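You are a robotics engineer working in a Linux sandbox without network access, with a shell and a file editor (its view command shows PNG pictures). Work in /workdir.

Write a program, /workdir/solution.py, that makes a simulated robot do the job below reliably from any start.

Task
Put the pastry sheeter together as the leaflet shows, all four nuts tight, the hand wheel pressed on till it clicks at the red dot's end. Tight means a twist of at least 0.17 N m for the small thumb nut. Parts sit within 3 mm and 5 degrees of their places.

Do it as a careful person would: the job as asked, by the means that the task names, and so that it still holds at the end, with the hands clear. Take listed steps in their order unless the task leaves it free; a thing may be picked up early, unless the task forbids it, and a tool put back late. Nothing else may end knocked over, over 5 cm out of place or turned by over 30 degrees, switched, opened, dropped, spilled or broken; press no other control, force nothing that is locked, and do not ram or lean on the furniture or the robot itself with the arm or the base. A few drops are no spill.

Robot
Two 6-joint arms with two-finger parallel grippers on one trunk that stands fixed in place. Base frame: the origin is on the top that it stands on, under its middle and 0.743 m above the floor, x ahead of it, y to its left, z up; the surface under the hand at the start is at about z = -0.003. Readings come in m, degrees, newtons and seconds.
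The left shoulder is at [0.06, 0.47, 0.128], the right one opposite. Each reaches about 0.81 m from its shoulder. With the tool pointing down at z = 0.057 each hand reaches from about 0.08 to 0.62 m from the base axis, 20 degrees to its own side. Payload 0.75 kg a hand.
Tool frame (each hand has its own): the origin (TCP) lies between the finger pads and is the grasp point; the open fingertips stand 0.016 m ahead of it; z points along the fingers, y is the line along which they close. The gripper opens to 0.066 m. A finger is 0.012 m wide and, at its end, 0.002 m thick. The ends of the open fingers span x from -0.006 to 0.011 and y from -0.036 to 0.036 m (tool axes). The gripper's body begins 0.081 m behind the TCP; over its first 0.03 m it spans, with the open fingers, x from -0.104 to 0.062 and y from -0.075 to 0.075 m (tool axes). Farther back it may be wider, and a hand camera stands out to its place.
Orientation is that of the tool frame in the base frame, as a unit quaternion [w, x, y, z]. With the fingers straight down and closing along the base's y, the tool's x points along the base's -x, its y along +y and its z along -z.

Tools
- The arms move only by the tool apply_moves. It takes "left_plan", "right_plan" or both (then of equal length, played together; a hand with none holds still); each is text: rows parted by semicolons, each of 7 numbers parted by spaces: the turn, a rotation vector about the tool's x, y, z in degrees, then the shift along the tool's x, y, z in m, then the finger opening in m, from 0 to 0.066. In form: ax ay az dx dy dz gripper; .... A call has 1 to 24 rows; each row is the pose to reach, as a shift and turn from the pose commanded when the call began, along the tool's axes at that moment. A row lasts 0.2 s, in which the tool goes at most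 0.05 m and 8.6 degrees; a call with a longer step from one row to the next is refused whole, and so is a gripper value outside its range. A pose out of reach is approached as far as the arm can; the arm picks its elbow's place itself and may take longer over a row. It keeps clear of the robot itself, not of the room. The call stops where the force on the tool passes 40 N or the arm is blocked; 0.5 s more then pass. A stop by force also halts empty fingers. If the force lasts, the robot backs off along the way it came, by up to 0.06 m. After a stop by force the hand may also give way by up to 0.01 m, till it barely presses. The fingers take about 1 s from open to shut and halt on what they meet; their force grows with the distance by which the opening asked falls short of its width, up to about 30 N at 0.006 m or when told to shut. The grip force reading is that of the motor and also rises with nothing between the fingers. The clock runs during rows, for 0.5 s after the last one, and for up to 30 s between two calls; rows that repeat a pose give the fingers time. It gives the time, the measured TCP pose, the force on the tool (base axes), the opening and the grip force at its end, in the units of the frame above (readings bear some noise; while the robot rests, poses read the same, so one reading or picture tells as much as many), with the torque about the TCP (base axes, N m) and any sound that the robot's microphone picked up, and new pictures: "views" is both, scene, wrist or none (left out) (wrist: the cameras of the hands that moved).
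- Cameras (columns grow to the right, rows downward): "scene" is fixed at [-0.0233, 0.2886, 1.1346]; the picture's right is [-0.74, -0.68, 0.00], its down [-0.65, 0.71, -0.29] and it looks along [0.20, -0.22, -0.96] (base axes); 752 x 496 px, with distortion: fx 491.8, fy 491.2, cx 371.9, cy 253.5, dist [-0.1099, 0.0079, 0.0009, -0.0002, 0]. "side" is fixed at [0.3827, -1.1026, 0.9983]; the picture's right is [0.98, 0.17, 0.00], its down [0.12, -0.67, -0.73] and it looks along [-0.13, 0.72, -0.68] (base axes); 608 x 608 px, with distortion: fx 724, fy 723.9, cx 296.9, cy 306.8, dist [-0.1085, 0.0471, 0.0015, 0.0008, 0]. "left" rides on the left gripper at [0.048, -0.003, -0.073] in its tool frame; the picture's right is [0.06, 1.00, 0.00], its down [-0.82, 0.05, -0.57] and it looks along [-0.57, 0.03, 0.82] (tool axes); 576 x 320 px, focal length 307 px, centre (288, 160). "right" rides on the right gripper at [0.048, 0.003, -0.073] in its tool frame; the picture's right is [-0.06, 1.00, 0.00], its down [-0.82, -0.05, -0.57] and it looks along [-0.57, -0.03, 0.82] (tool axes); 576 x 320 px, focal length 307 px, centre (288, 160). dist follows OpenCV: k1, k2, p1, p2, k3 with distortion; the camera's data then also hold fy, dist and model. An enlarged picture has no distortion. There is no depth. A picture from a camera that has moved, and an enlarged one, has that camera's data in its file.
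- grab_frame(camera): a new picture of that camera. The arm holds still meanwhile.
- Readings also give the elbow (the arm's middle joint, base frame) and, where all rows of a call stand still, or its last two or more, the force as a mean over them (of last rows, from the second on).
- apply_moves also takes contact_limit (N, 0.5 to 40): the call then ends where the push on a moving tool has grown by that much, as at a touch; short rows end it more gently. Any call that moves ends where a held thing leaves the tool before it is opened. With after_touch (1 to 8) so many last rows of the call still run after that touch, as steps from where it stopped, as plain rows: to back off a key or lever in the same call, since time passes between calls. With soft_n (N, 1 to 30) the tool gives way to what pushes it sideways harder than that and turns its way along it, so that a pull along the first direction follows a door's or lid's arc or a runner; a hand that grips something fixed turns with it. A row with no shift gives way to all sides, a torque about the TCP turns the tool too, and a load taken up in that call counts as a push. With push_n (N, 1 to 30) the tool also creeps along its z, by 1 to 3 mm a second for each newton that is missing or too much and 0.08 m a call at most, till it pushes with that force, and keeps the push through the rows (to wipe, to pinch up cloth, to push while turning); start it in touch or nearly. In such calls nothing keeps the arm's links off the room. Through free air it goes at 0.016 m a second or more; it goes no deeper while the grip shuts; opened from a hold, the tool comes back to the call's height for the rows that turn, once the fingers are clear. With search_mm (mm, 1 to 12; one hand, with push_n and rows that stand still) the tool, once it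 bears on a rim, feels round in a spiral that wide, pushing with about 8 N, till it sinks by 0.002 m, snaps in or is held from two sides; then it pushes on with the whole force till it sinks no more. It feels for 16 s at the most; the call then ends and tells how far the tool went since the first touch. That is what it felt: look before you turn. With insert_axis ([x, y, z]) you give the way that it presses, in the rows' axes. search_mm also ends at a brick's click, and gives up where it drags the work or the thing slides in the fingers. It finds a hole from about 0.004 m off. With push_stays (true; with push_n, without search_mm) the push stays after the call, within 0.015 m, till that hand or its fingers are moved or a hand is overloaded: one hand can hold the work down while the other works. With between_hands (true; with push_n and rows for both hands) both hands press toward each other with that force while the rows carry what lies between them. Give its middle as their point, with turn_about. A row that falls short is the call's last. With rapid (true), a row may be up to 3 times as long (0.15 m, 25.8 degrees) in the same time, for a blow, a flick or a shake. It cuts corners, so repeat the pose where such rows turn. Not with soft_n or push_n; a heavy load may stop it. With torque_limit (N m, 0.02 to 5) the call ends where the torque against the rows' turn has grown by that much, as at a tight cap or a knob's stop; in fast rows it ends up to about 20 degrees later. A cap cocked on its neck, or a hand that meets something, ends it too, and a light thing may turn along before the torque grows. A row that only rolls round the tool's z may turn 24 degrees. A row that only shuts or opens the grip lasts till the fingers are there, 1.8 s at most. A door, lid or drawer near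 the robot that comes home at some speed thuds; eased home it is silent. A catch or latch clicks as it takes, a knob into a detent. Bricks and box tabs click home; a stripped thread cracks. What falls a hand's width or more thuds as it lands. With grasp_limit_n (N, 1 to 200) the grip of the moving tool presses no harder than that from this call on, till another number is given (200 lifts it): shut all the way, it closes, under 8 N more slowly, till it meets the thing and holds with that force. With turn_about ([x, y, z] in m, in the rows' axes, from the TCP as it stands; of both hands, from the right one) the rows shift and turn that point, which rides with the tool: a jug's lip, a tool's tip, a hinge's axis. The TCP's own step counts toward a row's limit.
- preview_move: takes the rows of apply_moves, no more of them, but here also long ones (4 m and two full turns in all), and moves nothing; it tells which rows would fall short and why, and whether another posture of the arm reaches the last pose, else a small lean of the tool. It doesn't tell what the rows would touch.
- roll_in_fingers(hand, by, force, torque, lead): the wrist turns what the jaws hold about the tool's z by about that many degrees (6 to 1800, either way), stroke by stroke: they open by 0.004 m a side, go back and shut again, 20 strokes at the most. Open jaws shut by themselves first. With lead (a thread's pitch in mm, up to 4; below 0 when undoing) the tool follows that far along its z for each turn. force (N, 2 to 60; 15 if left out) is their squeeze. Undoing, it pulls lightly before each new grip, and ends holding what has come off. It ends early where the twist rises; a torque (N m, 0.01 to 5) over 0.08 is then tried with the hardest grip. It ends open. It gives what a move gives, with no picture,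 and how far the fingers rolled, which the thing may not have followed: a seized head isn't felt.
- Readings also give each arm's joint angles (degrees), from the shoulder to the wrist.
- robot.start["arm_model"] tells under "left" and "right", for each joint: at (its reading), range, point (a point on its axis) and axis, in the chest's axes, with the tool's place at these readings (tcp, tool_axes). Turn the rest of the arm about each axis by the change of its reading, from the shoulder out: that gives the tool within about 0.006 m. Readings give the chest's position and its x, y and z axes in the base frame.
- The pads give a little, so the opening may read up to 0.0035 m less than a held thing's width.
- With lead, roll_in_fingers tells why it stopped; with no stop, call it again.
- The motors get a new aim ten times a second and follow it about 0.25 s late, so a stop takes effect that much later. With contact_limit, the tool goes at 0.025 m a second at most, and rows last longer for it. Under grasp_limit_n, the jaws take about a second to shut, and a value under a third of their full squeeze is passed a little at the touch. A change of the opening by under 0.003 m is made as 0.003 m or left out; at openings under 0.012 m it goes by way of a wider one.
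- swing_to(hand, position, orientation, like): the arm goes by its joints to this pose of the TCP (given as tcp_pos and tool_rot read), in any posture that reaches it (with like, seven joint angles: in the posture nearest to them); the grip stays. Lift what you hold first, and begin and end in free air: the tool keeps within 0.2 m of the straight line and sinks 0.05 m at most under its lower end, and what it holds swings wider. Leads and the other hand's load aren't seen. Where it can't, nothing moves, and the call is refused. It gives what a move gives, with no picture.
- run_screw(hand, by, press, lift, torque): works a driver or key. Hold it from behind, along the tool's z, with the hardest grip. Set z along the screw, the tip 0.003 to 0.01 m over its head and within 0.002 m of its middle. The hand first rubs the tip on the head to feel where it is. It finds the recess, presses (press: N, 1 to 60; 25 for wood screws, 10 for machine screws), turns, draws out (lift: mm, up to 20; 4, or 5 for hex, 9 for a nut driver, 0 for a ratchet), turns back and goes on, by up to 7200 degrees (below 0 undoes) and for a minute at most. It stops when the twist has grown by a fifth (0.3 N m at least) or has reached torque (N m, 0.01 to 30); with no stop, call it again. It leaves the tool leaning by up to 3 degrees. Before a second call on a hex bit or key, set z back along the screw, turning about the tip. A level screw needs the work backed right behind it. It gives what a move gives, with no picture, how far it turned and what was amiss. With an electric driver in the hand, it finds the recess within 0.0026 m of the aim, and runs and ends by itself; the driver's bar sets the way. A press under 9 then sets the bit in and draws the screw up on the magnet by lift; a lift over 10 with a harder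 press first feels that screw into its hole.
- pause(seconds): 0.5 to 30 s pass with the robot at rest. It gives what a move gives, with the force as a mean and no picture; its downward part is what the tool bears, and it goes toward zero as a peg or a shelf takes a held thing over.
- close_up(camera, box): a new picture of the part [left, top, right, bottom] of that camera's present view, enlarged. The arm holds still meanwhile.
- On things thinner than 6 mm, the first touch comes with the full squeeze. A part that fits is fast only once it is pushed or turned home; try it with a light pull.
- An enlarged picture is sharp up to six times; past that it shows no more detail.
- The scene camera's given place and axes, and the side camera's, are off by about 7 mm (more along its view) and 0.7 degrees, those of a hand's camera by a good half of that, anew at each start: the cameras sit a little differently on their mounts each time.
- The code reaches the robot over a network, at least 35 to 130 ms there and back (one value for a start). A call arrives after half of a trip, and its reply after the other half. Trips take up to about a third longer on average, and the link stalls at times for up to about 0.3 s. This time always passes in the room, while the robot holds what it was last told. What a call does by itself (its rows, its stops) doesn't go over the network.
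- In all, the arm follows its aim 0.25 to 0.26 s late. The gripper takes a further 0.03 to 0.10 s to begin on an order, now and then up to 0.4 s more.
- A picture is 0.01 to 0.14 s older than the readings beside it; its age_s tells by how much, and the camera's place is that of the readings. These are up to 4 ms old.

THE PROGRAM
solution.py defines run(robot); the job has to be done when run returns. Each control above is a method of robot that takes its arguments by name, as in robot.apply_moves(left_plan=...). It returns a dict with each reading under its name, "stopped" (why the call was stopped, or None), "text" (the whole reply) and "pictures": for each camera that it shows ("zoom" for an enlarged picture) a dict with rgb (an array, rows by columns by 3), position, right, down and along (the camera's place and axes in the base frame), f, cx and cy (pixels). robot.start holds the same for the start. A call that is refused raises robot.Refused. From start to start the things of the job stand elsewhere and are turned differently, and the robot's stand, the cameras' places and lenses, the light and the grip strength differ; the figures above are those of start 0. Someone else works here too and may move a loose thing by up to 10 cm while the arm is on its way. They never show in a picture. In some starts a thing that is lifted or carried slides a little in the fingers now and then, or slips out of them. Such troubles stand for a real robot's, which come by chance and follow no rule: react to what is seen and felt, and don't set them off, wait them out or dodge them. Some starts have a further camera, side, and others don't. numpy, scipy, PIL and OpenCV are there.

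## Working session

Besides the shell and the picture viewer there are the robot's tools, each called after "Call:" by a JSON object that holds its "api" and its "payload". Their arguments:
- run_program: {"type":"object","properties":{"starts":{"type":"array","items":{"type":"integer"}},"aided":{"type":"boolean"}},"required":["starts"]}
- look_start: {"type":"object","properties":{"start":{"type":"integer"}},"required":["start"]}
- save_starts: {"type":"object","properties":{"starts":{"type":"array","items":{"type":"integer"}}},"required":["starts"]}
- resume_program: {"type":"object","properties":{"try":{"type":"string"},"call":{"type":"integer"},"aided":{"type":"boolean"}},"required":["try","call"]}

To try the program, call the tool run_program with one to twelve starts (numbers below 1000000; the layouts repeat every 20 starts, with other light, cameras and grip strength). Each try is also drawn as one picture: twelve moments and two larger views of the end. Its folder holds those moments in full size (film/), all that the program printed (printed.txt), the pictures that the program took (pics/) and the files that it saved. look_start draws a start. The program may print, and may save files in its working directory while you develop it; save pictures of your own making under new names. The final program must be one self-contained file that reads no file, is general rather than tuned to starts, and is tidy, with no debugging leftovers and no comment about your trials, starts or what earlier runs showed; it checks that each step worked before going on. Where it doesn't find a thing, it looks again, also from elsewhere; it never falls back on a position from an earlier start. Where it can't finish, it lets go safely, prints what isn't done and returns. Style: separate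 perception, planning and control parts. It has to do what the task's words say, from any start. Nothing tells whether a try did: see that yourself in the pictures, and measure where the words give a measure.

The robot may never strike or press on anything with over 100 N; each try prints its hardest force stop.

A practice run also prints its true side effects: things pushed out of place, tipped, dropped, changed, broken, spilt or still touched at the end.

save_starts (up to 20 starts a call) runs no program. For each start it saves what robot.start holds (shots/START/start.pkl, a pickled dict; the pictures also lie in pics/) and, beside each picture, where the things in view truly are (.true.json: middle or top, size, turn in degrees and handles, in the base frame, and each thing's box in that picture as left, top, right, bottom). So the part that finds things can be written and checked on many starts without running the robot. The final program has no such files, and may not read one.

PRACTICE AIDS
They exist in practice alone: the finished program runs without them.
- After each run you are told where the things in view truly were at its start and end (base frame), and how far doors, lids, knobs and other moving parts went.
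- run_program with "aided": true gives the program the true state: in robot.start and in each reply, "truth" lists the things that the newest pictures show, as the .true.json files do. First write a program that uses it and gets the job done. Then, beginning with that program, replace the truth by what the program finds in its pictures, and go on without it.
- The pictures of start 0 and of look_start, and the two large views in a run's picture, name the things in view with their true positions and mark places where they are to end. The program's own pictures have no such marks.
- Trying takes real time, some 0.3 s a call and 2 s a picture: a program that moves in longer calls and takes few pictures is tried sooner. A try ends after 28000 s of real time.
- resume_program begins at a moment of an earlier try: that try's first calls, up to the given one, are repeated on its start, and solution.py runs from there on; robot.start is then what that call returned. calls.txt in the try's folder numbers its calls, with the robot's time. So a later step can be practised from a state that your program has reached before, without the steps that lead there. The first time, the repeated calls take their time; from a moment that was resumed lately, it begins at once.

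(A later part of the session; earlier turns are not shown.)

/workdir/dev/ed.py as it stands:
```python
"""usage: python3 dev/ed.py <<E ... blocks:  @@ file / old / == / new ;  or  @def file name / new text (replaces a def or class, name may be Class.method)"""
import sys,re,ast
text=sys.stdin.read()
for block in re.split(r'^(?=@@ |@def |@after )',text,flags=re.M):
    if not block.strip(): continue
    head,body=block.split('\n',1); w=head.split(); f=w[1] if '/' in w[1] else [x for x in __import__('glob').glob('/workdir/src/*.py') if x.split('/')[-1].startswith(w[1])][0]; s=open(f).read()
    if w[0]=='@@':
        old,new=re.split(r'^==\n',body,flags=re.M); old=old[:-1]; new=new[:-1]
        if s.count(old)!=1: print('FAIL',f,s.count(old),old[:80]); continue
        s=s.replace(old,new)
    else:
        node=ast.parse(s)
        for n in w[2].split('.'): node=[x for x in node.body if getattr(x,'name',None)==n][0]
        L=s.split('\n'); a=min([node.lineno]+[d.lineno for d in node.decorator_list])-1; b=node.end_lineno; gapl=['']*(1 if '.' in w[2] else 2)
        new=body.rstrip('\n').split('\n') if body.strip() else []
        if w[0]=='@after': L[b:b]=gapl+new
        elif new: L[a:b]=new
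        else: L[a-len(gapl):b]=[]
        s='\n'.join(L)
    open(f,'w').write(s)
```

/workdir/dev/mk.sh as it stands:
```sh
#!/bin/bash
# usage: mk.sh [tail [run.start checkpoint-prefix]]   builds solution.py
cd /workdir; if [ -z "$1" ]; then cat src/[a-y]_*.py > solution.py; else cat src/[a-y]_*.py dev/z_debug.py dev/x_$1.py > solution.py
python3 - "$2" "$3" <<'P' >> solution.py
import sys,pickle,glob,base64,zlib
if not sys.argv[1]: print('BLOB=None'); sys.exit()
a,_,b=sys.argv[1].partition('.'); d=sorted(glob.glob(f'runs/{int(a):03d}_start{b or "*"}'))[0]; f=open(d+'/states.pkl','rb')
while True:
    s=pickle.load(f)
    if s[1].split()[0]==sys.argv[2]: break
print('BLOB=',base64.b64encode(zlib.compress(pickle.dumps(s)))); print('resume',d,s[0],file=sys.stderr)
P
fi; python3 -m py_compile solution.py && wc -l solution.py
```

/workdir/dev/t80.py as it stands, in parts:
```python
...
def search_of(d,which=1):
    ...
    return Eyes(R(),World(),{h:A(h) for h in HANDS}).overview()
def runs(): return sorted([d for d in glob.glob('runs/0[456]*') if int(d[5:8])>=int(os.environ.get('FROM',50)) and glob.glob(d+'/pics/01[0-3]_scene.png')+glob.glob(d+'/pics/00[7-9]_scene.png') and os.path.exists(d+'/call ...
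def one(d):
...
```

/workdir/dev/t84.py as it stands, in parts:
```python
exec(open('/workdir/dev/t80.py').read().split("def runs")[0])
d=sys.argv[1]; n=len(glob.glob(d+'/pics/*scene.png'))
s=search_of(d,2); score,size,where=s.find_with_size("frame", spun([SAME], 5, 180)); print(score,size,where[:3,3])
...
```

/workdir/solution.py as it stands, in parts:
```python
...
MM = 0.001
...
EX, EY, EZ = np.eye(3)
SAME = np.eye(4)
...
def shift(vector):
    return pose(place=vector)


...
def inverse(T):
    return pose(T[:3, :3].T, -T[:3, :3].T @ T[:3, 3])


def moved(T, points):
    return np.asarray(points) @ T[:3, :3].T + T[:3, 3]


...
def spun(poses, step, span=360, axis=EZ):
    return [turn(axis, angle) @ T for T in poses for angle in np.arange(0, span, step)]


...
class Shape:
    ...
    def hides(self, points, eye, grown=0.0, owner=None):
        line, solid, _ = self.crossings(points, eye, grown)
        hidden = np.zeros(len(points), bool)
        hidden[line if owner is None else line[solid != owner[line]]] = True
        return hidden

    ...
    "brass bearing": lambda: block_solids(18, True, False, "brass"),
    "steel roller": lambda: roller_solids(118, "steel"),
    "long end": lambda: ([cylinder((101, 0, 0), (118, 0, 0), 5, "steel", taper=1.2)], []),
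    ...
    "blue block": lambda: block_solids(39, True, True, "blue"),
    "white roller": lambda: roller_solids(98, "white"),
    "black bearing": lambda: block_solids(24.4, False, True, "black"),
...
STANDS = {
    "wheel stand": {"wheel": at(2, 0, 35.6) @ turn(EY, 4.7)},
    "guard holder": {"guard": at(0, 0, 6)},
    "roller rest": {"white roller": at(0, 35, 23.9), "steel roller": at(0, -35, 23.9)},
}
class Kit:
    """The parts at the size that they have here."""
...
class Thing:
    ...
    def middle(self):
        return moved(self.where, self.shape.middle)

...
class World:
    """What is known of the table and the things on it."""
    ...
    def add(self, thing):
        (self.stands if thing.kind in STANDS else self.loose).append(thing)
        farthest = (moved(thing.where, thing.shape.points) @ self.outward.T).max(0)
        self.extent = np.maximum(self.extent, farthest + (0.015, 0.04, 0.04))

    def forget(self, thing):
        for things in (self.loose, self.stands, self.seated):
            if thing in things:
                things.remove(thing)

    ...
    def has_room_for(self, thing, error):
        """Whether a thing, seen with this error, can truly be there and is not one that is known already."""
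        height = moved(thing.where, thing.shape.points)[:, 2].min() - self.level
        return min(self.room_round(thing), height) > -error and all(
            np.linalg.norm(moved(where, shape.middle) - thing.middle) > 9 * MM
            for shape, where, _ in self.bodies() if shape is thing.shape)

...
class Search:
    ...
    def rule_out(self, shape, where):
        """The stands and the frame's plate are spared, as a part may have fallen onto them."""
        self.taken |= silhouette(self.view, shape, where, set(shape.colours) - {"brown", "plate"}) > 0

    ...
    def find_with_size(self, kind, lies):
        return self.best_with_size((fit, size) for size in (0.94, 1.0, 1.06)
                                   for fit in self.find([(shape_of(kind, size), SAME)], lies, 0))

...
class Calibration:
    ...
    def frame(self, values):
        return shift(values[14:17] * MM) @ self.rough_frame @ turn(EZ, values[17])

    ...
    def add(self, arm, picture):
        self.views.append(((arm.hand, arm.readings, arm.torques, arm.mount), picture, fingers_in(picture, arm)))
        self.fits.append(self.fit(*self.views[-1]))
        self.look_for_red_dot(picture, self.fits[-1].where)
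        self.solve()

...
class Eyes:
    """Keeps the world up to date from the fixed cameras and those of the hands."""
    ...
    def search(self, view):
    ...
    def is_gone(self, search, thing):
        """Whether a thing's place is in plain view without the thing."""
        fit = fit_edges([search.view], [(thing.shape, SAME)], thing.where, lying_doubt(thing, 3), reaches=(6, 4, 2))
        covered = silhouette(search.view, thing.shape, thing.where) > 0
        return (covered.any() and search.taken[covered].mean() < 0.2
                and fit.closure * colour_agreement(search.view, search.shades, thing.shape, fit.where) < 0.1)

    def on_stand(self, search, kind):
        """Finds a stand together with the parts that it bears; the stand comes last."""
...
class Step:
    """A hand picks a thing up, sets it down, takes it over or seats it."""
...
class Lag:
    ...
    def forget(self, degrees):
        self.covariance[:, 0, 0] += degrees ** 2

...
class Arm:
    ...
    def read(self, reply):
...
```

View /workdir/dev/fin_a.png

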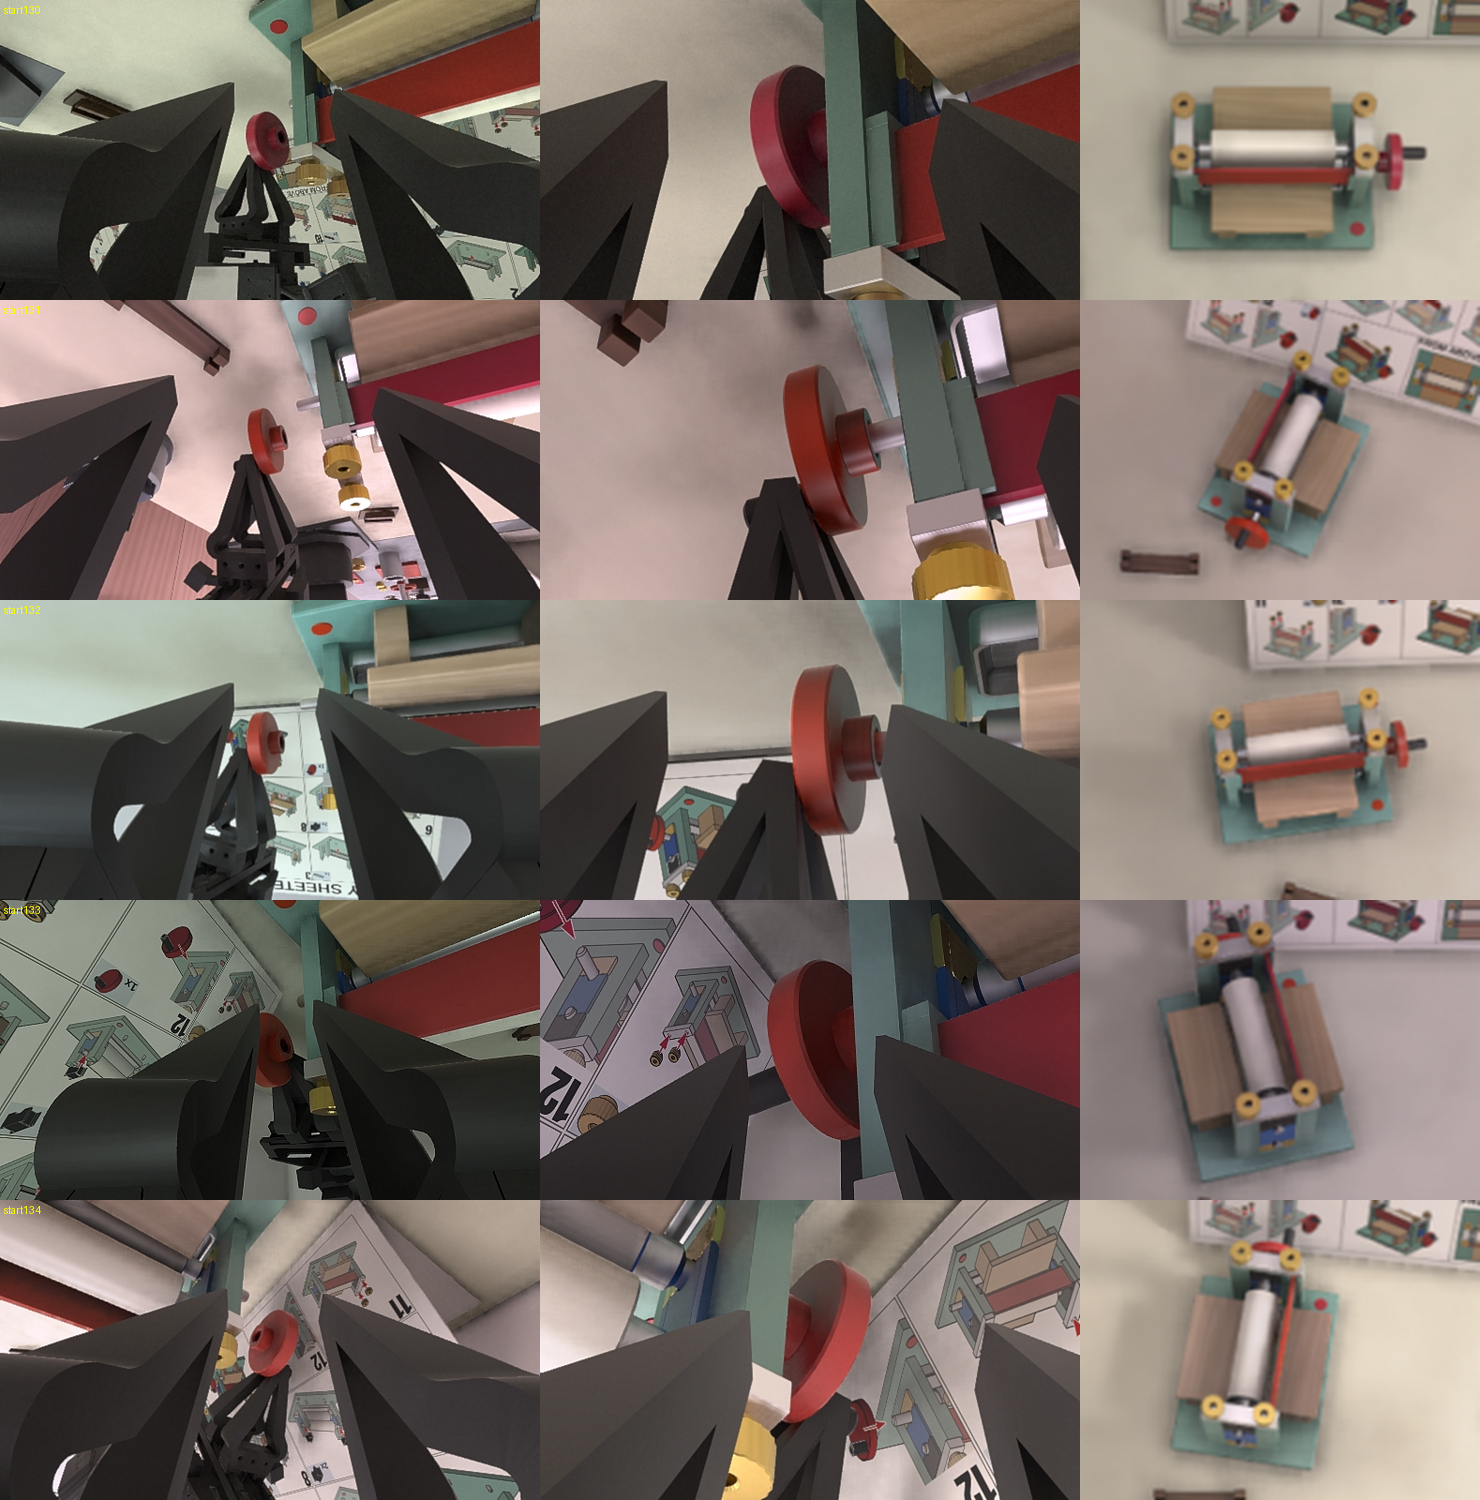

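View /workdir/dev/fin_b.png

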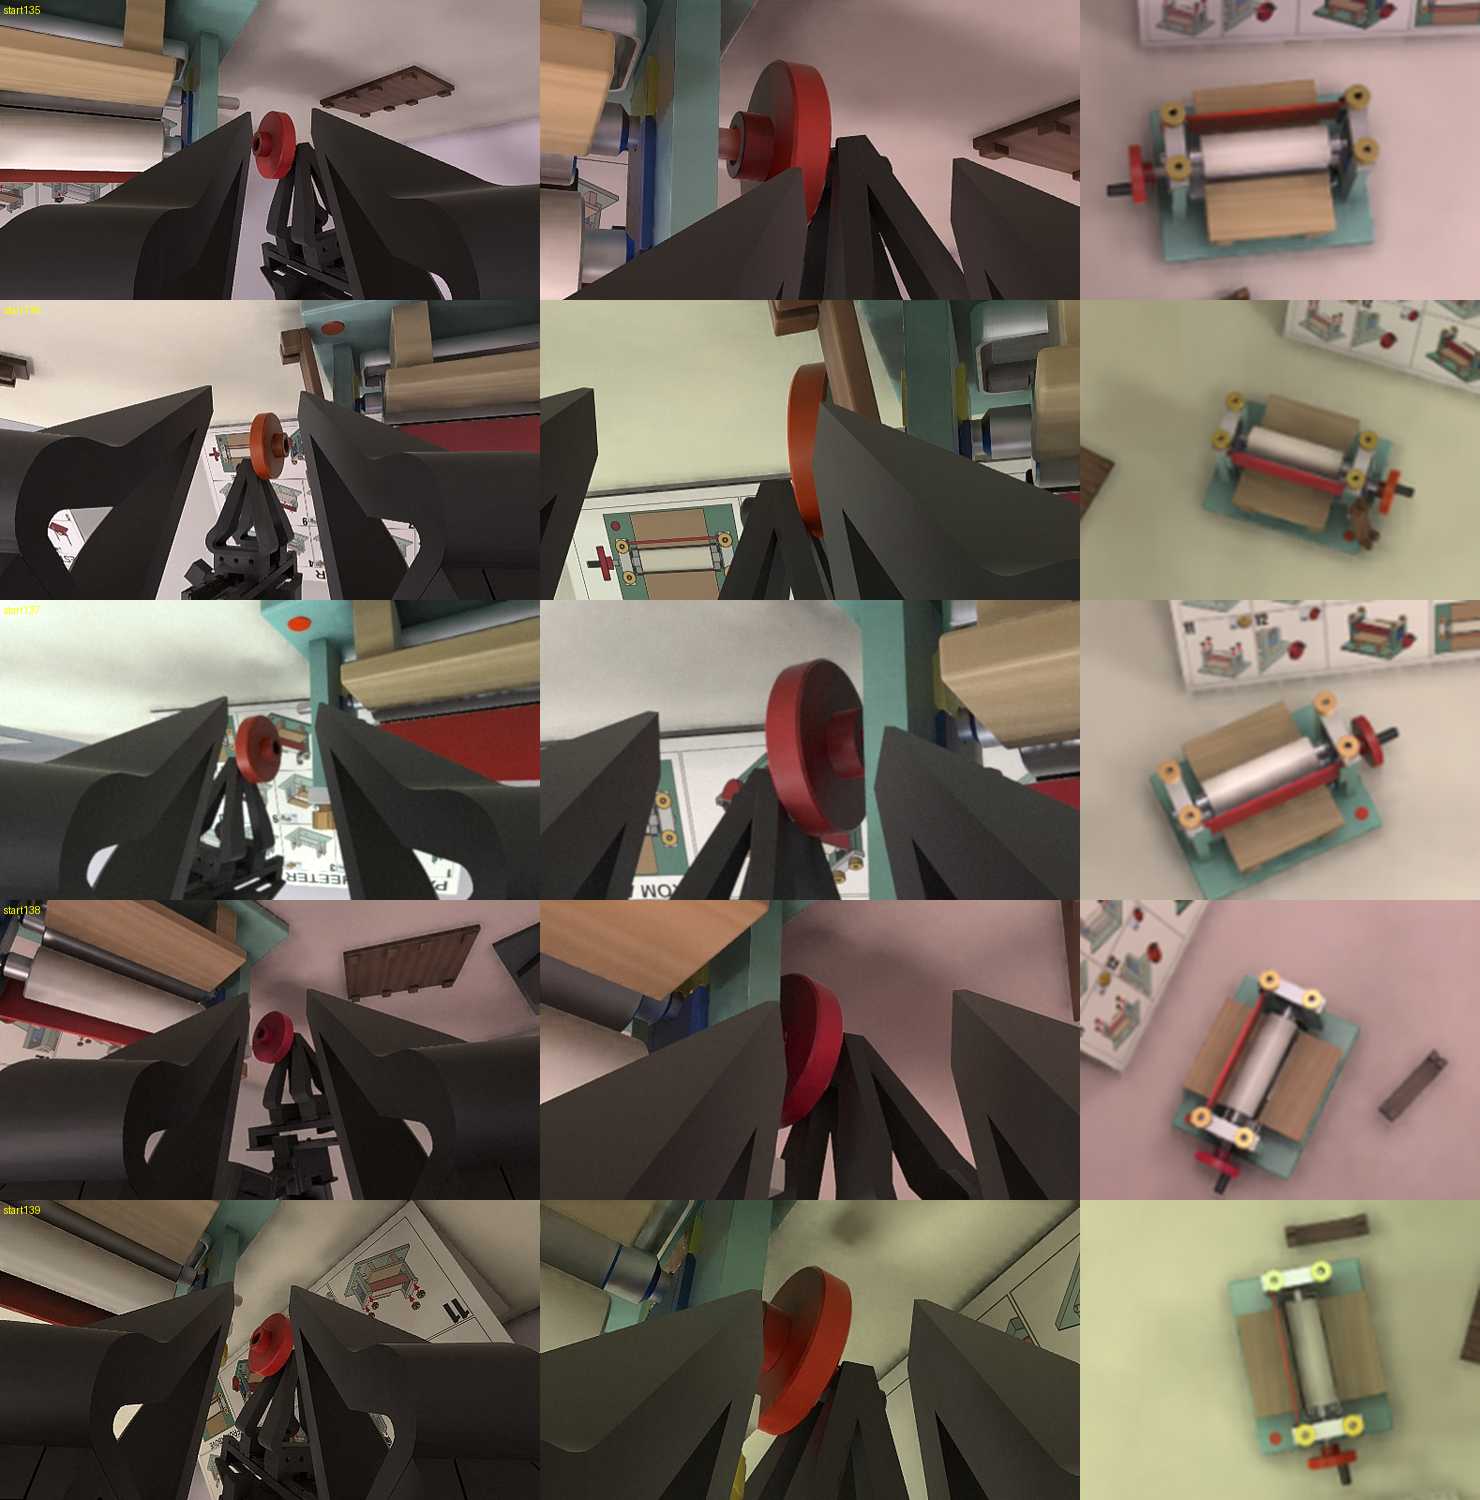

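```bash
cd /workdir; python3 dev/ed.py <<'E'
@@ k_job
        search.rule_out(world.frame.shape, world.frame.where)
        if world.leaflet:
            search.rule_out(world.leaflet.shape, world.leaflet.where)
        for thing in [thing for thing in world.loose + world.stands if self.eyes.is_gone(search, thing)]:
            world.forget(thing)
        yield search
==
        self.eyes.review(search)
        yield search
@after f_eyes Eyes.is_gone
    def review(self, search):
        """Strikes off what has left its place, and finds an empty stand again.

        The parts come first, since those that remain hide their stands."""
        world = self.world
        for thing in filter(None, [world.frame, world.leaflet] + world.loose + world.stands):
            if thing not in (world.frame, world.leaflet) and self.is_gone(search, thing):
                world.forget(thing)
            else:
                search.rule_out(thing.shape, thing.where)
        for kind, parts in STANDS.items():
            if not world.has_stand(kind) and not any(map(world.missing, parts)):
                stands = [stand for stand, in self.on_stand(search, kind) if world.has_room_for(stand, 5 * MM)]
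                world.stands += [stand for stand in stands if not self.is_gone(search, stand)][:1]
@@ f_eyes
        if stand and not any(thing.kind == stand for thing in world.stands):
==
        if stand and not world.has_stand(stand):
@after c_rkit World.missing
    def has_stand(self, kind):
        return any(thing.kind == kind for thing in self.stands)
@@ g_plan
        return np.any([shape.hides(moved(inverse(T), points), moved(inverse(T), eye)) for shape, T, _ in self.bodies], 0).mean()
==
        return np.any([shape.hides(moved(inverse(T), points), moved(inverse(T), eye))
                       for shape, T, _ in self.bodies], 0).mean()
@@ g_plan
                options += [(cost + 0.1 * more + 3 * T[2, 3] - 0.4, Step("take over", self.thing, taker.hand, grip, T, opening))
==
                options += [(cost + 0.1 * more + 3 * T[2, 3] - 0.4,
                             Step("take over", self.thing, taker.hand, grip, T, opening))
E
cat > dev/t85.py <<'E'
exec(open('/workdir/dev/t80.py').read().split("def runs")[0])
for d in sys.argv[1:]:
    n=len(glob.glob(d+'/pics/*scene.png'))
    s=search_of(d,2); score,size,where=s.find_with_size("frame", spun([SAME], 5, 180))
    def world():
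        w=World(); w.kit=Kit(size); w.frame=Thing('frame',w.kit.shape('frame'),where); return w
    e=Eyes.__new__(Eyes); e.world=world()
    things=[t for k in STANDS for t in next(e.on_stand(s,k),[])]
    sh=lambda ts:[(t.kind,*(t.middle[:2]*1000).round().astype(int).tolist()) for t in ts]
    print(d,sh(things))
    for which in range(4,n):
        for off in (0,0.04):
            e.world=w=world(); 
            for t in things:
                if which>4 and t.kind in ('guard','white roller','steel roller'): w.seated.append(replace(t,where=SAME))
                else: w.add(replace(t,where=shift(off*EY*(t.kind in STANDS))@t.where))
            s2=search_of(d,which); t0=time.process_time(); e.review(s2); print(which,off,sh(w.loose),sh(w.stands),'%.1fs'%(time.process_time()-t0))
E
python3 dev/t85.py runs/069_start136 runs/069_start132; dev/mk.sh; diff dev/solution_069.py solution.py
```

```text
runs/069_start136 [('wheel', 247, -402), ('wheel stand', 242, -394), ('guard', 218, -92), ('guard holder', 218, -92), ('white roller', 262, 271), ('steel roller', 192, 272), ('roller rest', 228, 276)]
4 0 [('wheel', 247, -402), ('guard', 218, -92), ('white roller', 262, 271), ('steel roller', 192, 272)] [('wheel stand', 242, -394), ('guard holder', 218, -92), ('roller rest', 228, 276)] 0.1s
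4 0.04 [('wheel', 247, -402), ('guard', 218, -92), ('white roller', 262, 271), ('steel roller', 192, 272)] [('guard holder', 218, -52), ('roller rest', 228, 316), ('wheel stand', 547, -279)] 10.4s
5 0 [('wheel', 247, -402)] [('wheel stand', 242, -394), ('guard holder', 218, -92), ('roller rest', 228, 276)] 0.1s
5 0.04 [('wheel', 247, -402)] [('roller rest', 228, 316), ('wheel stand', 547, -279), ('guard holder', 217, -92)] 14.5s
runs/069_start132 [('wheel', 206, -410), ('wheel stand', 206, -402), ('guard', 194, 23), ('guard holder', 194, 23), ('white roller', 182, 241), ('steel roller', 117, 238), ('roller rest', 150, 244)]
4 0 [('wheel', 206, -410), ('guard', 194, 23), ('white roller', 182, 241), ('steel roller', 117, 238)] [('wheel stand', 206, -402), ('guard holder', 194, 23), ('roller rest', 150, 244)] 0.1s
4 0.04 [('wheel', 206, -410), ('guard', 194, 23), ('white roller', 182, 241), ('steel roller', 117, 238)] [('roller rest', 150, 284), ('wheel stand', 188, 29), ('guard holder', 149, 237)] 13.7s
3401 solution.py
832a833,835
>     def has_stand(self, kind):
>         return any(thing.kind == kind for thing in self.stands)
> 
1623a1627,1641
>     def review(self, search):
>         """Strikes off what has left its place, and finds an empty stand again.
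> 
>         The parts come first, since those that remain hide their stands."""
>         world = self.world
>         for thing in filter(None, [world.frame, world.leaflet] + world.loose + world.stands):
>             if thing not in (world.frame, world.leaflet) and self.is_gone(search, thing):
>                 world.forget(thing)
>             else:
>                 search.rule_out(thing.shape, thing.where)
>         for kind, parts in STANDS.items():
>             if not world.has_stand(kind) and not any(map(world.missing, parts)):
>                 stands = [stand for stand, in self.on_stand(search, kind) if world.has_room_for(stand, 5 * MM)]
>                 world.stands += [stand for stand in stands if not self.is_gone(search, stand)][:1]
> 
1660c1678
<         if stand and not any(thing.kind == stand for thing in world.stands):
---
>         if stand and not world.has_stand(stand):
1911c1929,1930
<         return np.any([shape.hides(moved(inverse(T), points), moved(inverse(T), eye)) for shape, T, _ in self.bodies], 0).mean()
---
>         return np.any([shape.hides(moved(inverse(T), points), moved(inverse(T), eye))
>                        for shape, T, _ in self.bodies], 0).mean()
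2243c2262,2263
<                 options += [(cost + 0.1 * more + 3 * T[2, 3] - 0.4, Step("take over", self.thing, taker.hand, grip, T, opening))
---
>                 options += [(cost + 0.1 * more + 3 * T[2, 3] - 0.4,
>                              Step("take over", self.thing, taker.hand, grip, T, opening))
3149,3153c3169
<         search.rule_out(world.frame.shape, world.frame.where)
<         if world.leaflet:
<             search.rule_out(world.leaflet.shape, world.leaflet.where)
<         for thing in [thing for thing in world.loose + world.stands if self.eyes.is_gone(search, thing)]:
<             world.forget(thing)
---
>         self.eyes.review(search)
```

```bash
cd /workdir; python3 dev/ed.py <<'E'
@@ f_eyes
            if not world.has_stand(kind) and not any(map(world.missing, parts)):
==
            if not world.has_stand(kind) and set(parts) <= {thing.kind for thing in world.seated}:
E
python3 dev/t85.py runs/069_start136 runs/069_start132 | cut -c1-260; python3 dev/unused.py; dev/mk.sh; cp solution.py dev/solution_070.py; grep -n "open(\|pickle\|truth\|imwrite" solution.py
```

```text
runs/069_start136 [('wheel', 247, -402), ('wheel stand', 242, -394), ('guard', 218, -92), ('guard holder', 218, -92), ('white roller', 262, 271), ('steel roller', 192, 272), ('roller rest', 228, 276)]
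4 0 [('wheel', 247, -402), ('guard', 218, -92), ('white roller', 262, 271), ('steel roller', 192, 272)] [('wheel stand', 242, -394), ('guard holder', 218, -92), ('roller rest', 228, 276)] 0.1s
4 0.04 [('wheel', 247, -402), ('guard', 218, -92), ('white roller', 262, 271), ('steel roller', 192, 272)] [('guard holder', 218, -52), ('roller rest', 228, 316)] 0.1s
5 0 [('wheel', 247, -402)] [('wheel stand', 242, -394), ('guard holder', 218, -92), ('roller rest', 228, 276)] 0.1s
5 0.04 [('wheel', 247, -402)] [('roller rest', 228, 316), ('guard holder', 217, -92)] 6.6s
runs/069_start132 [('wheel', 206, -410), ('wheel stand', 206, -402), ('guard', 194, 23), ('guard holder', 194, 23), ('white roller', 182, 241), ('steel roller', 117, 238), ('roller rest', 150, 244)]
4 0 [('wheel', 206, -410), ('guard', 194, 23), ('white roller', 182, 241), ('steel roller', 117, 238)] [('wheel stand', 206, -402), ('guard holder', 194, 23), ('roller rest', 150, 244)] 0.1s
4 0.04 [('wheel', 206, -410), ('guard', 194, 23), ('white roller', 182, 241), ('steel roller', 117, 238)] [('roller rest', 150, 284)] 0.1s
def run
124 12
3401 solution.py
```

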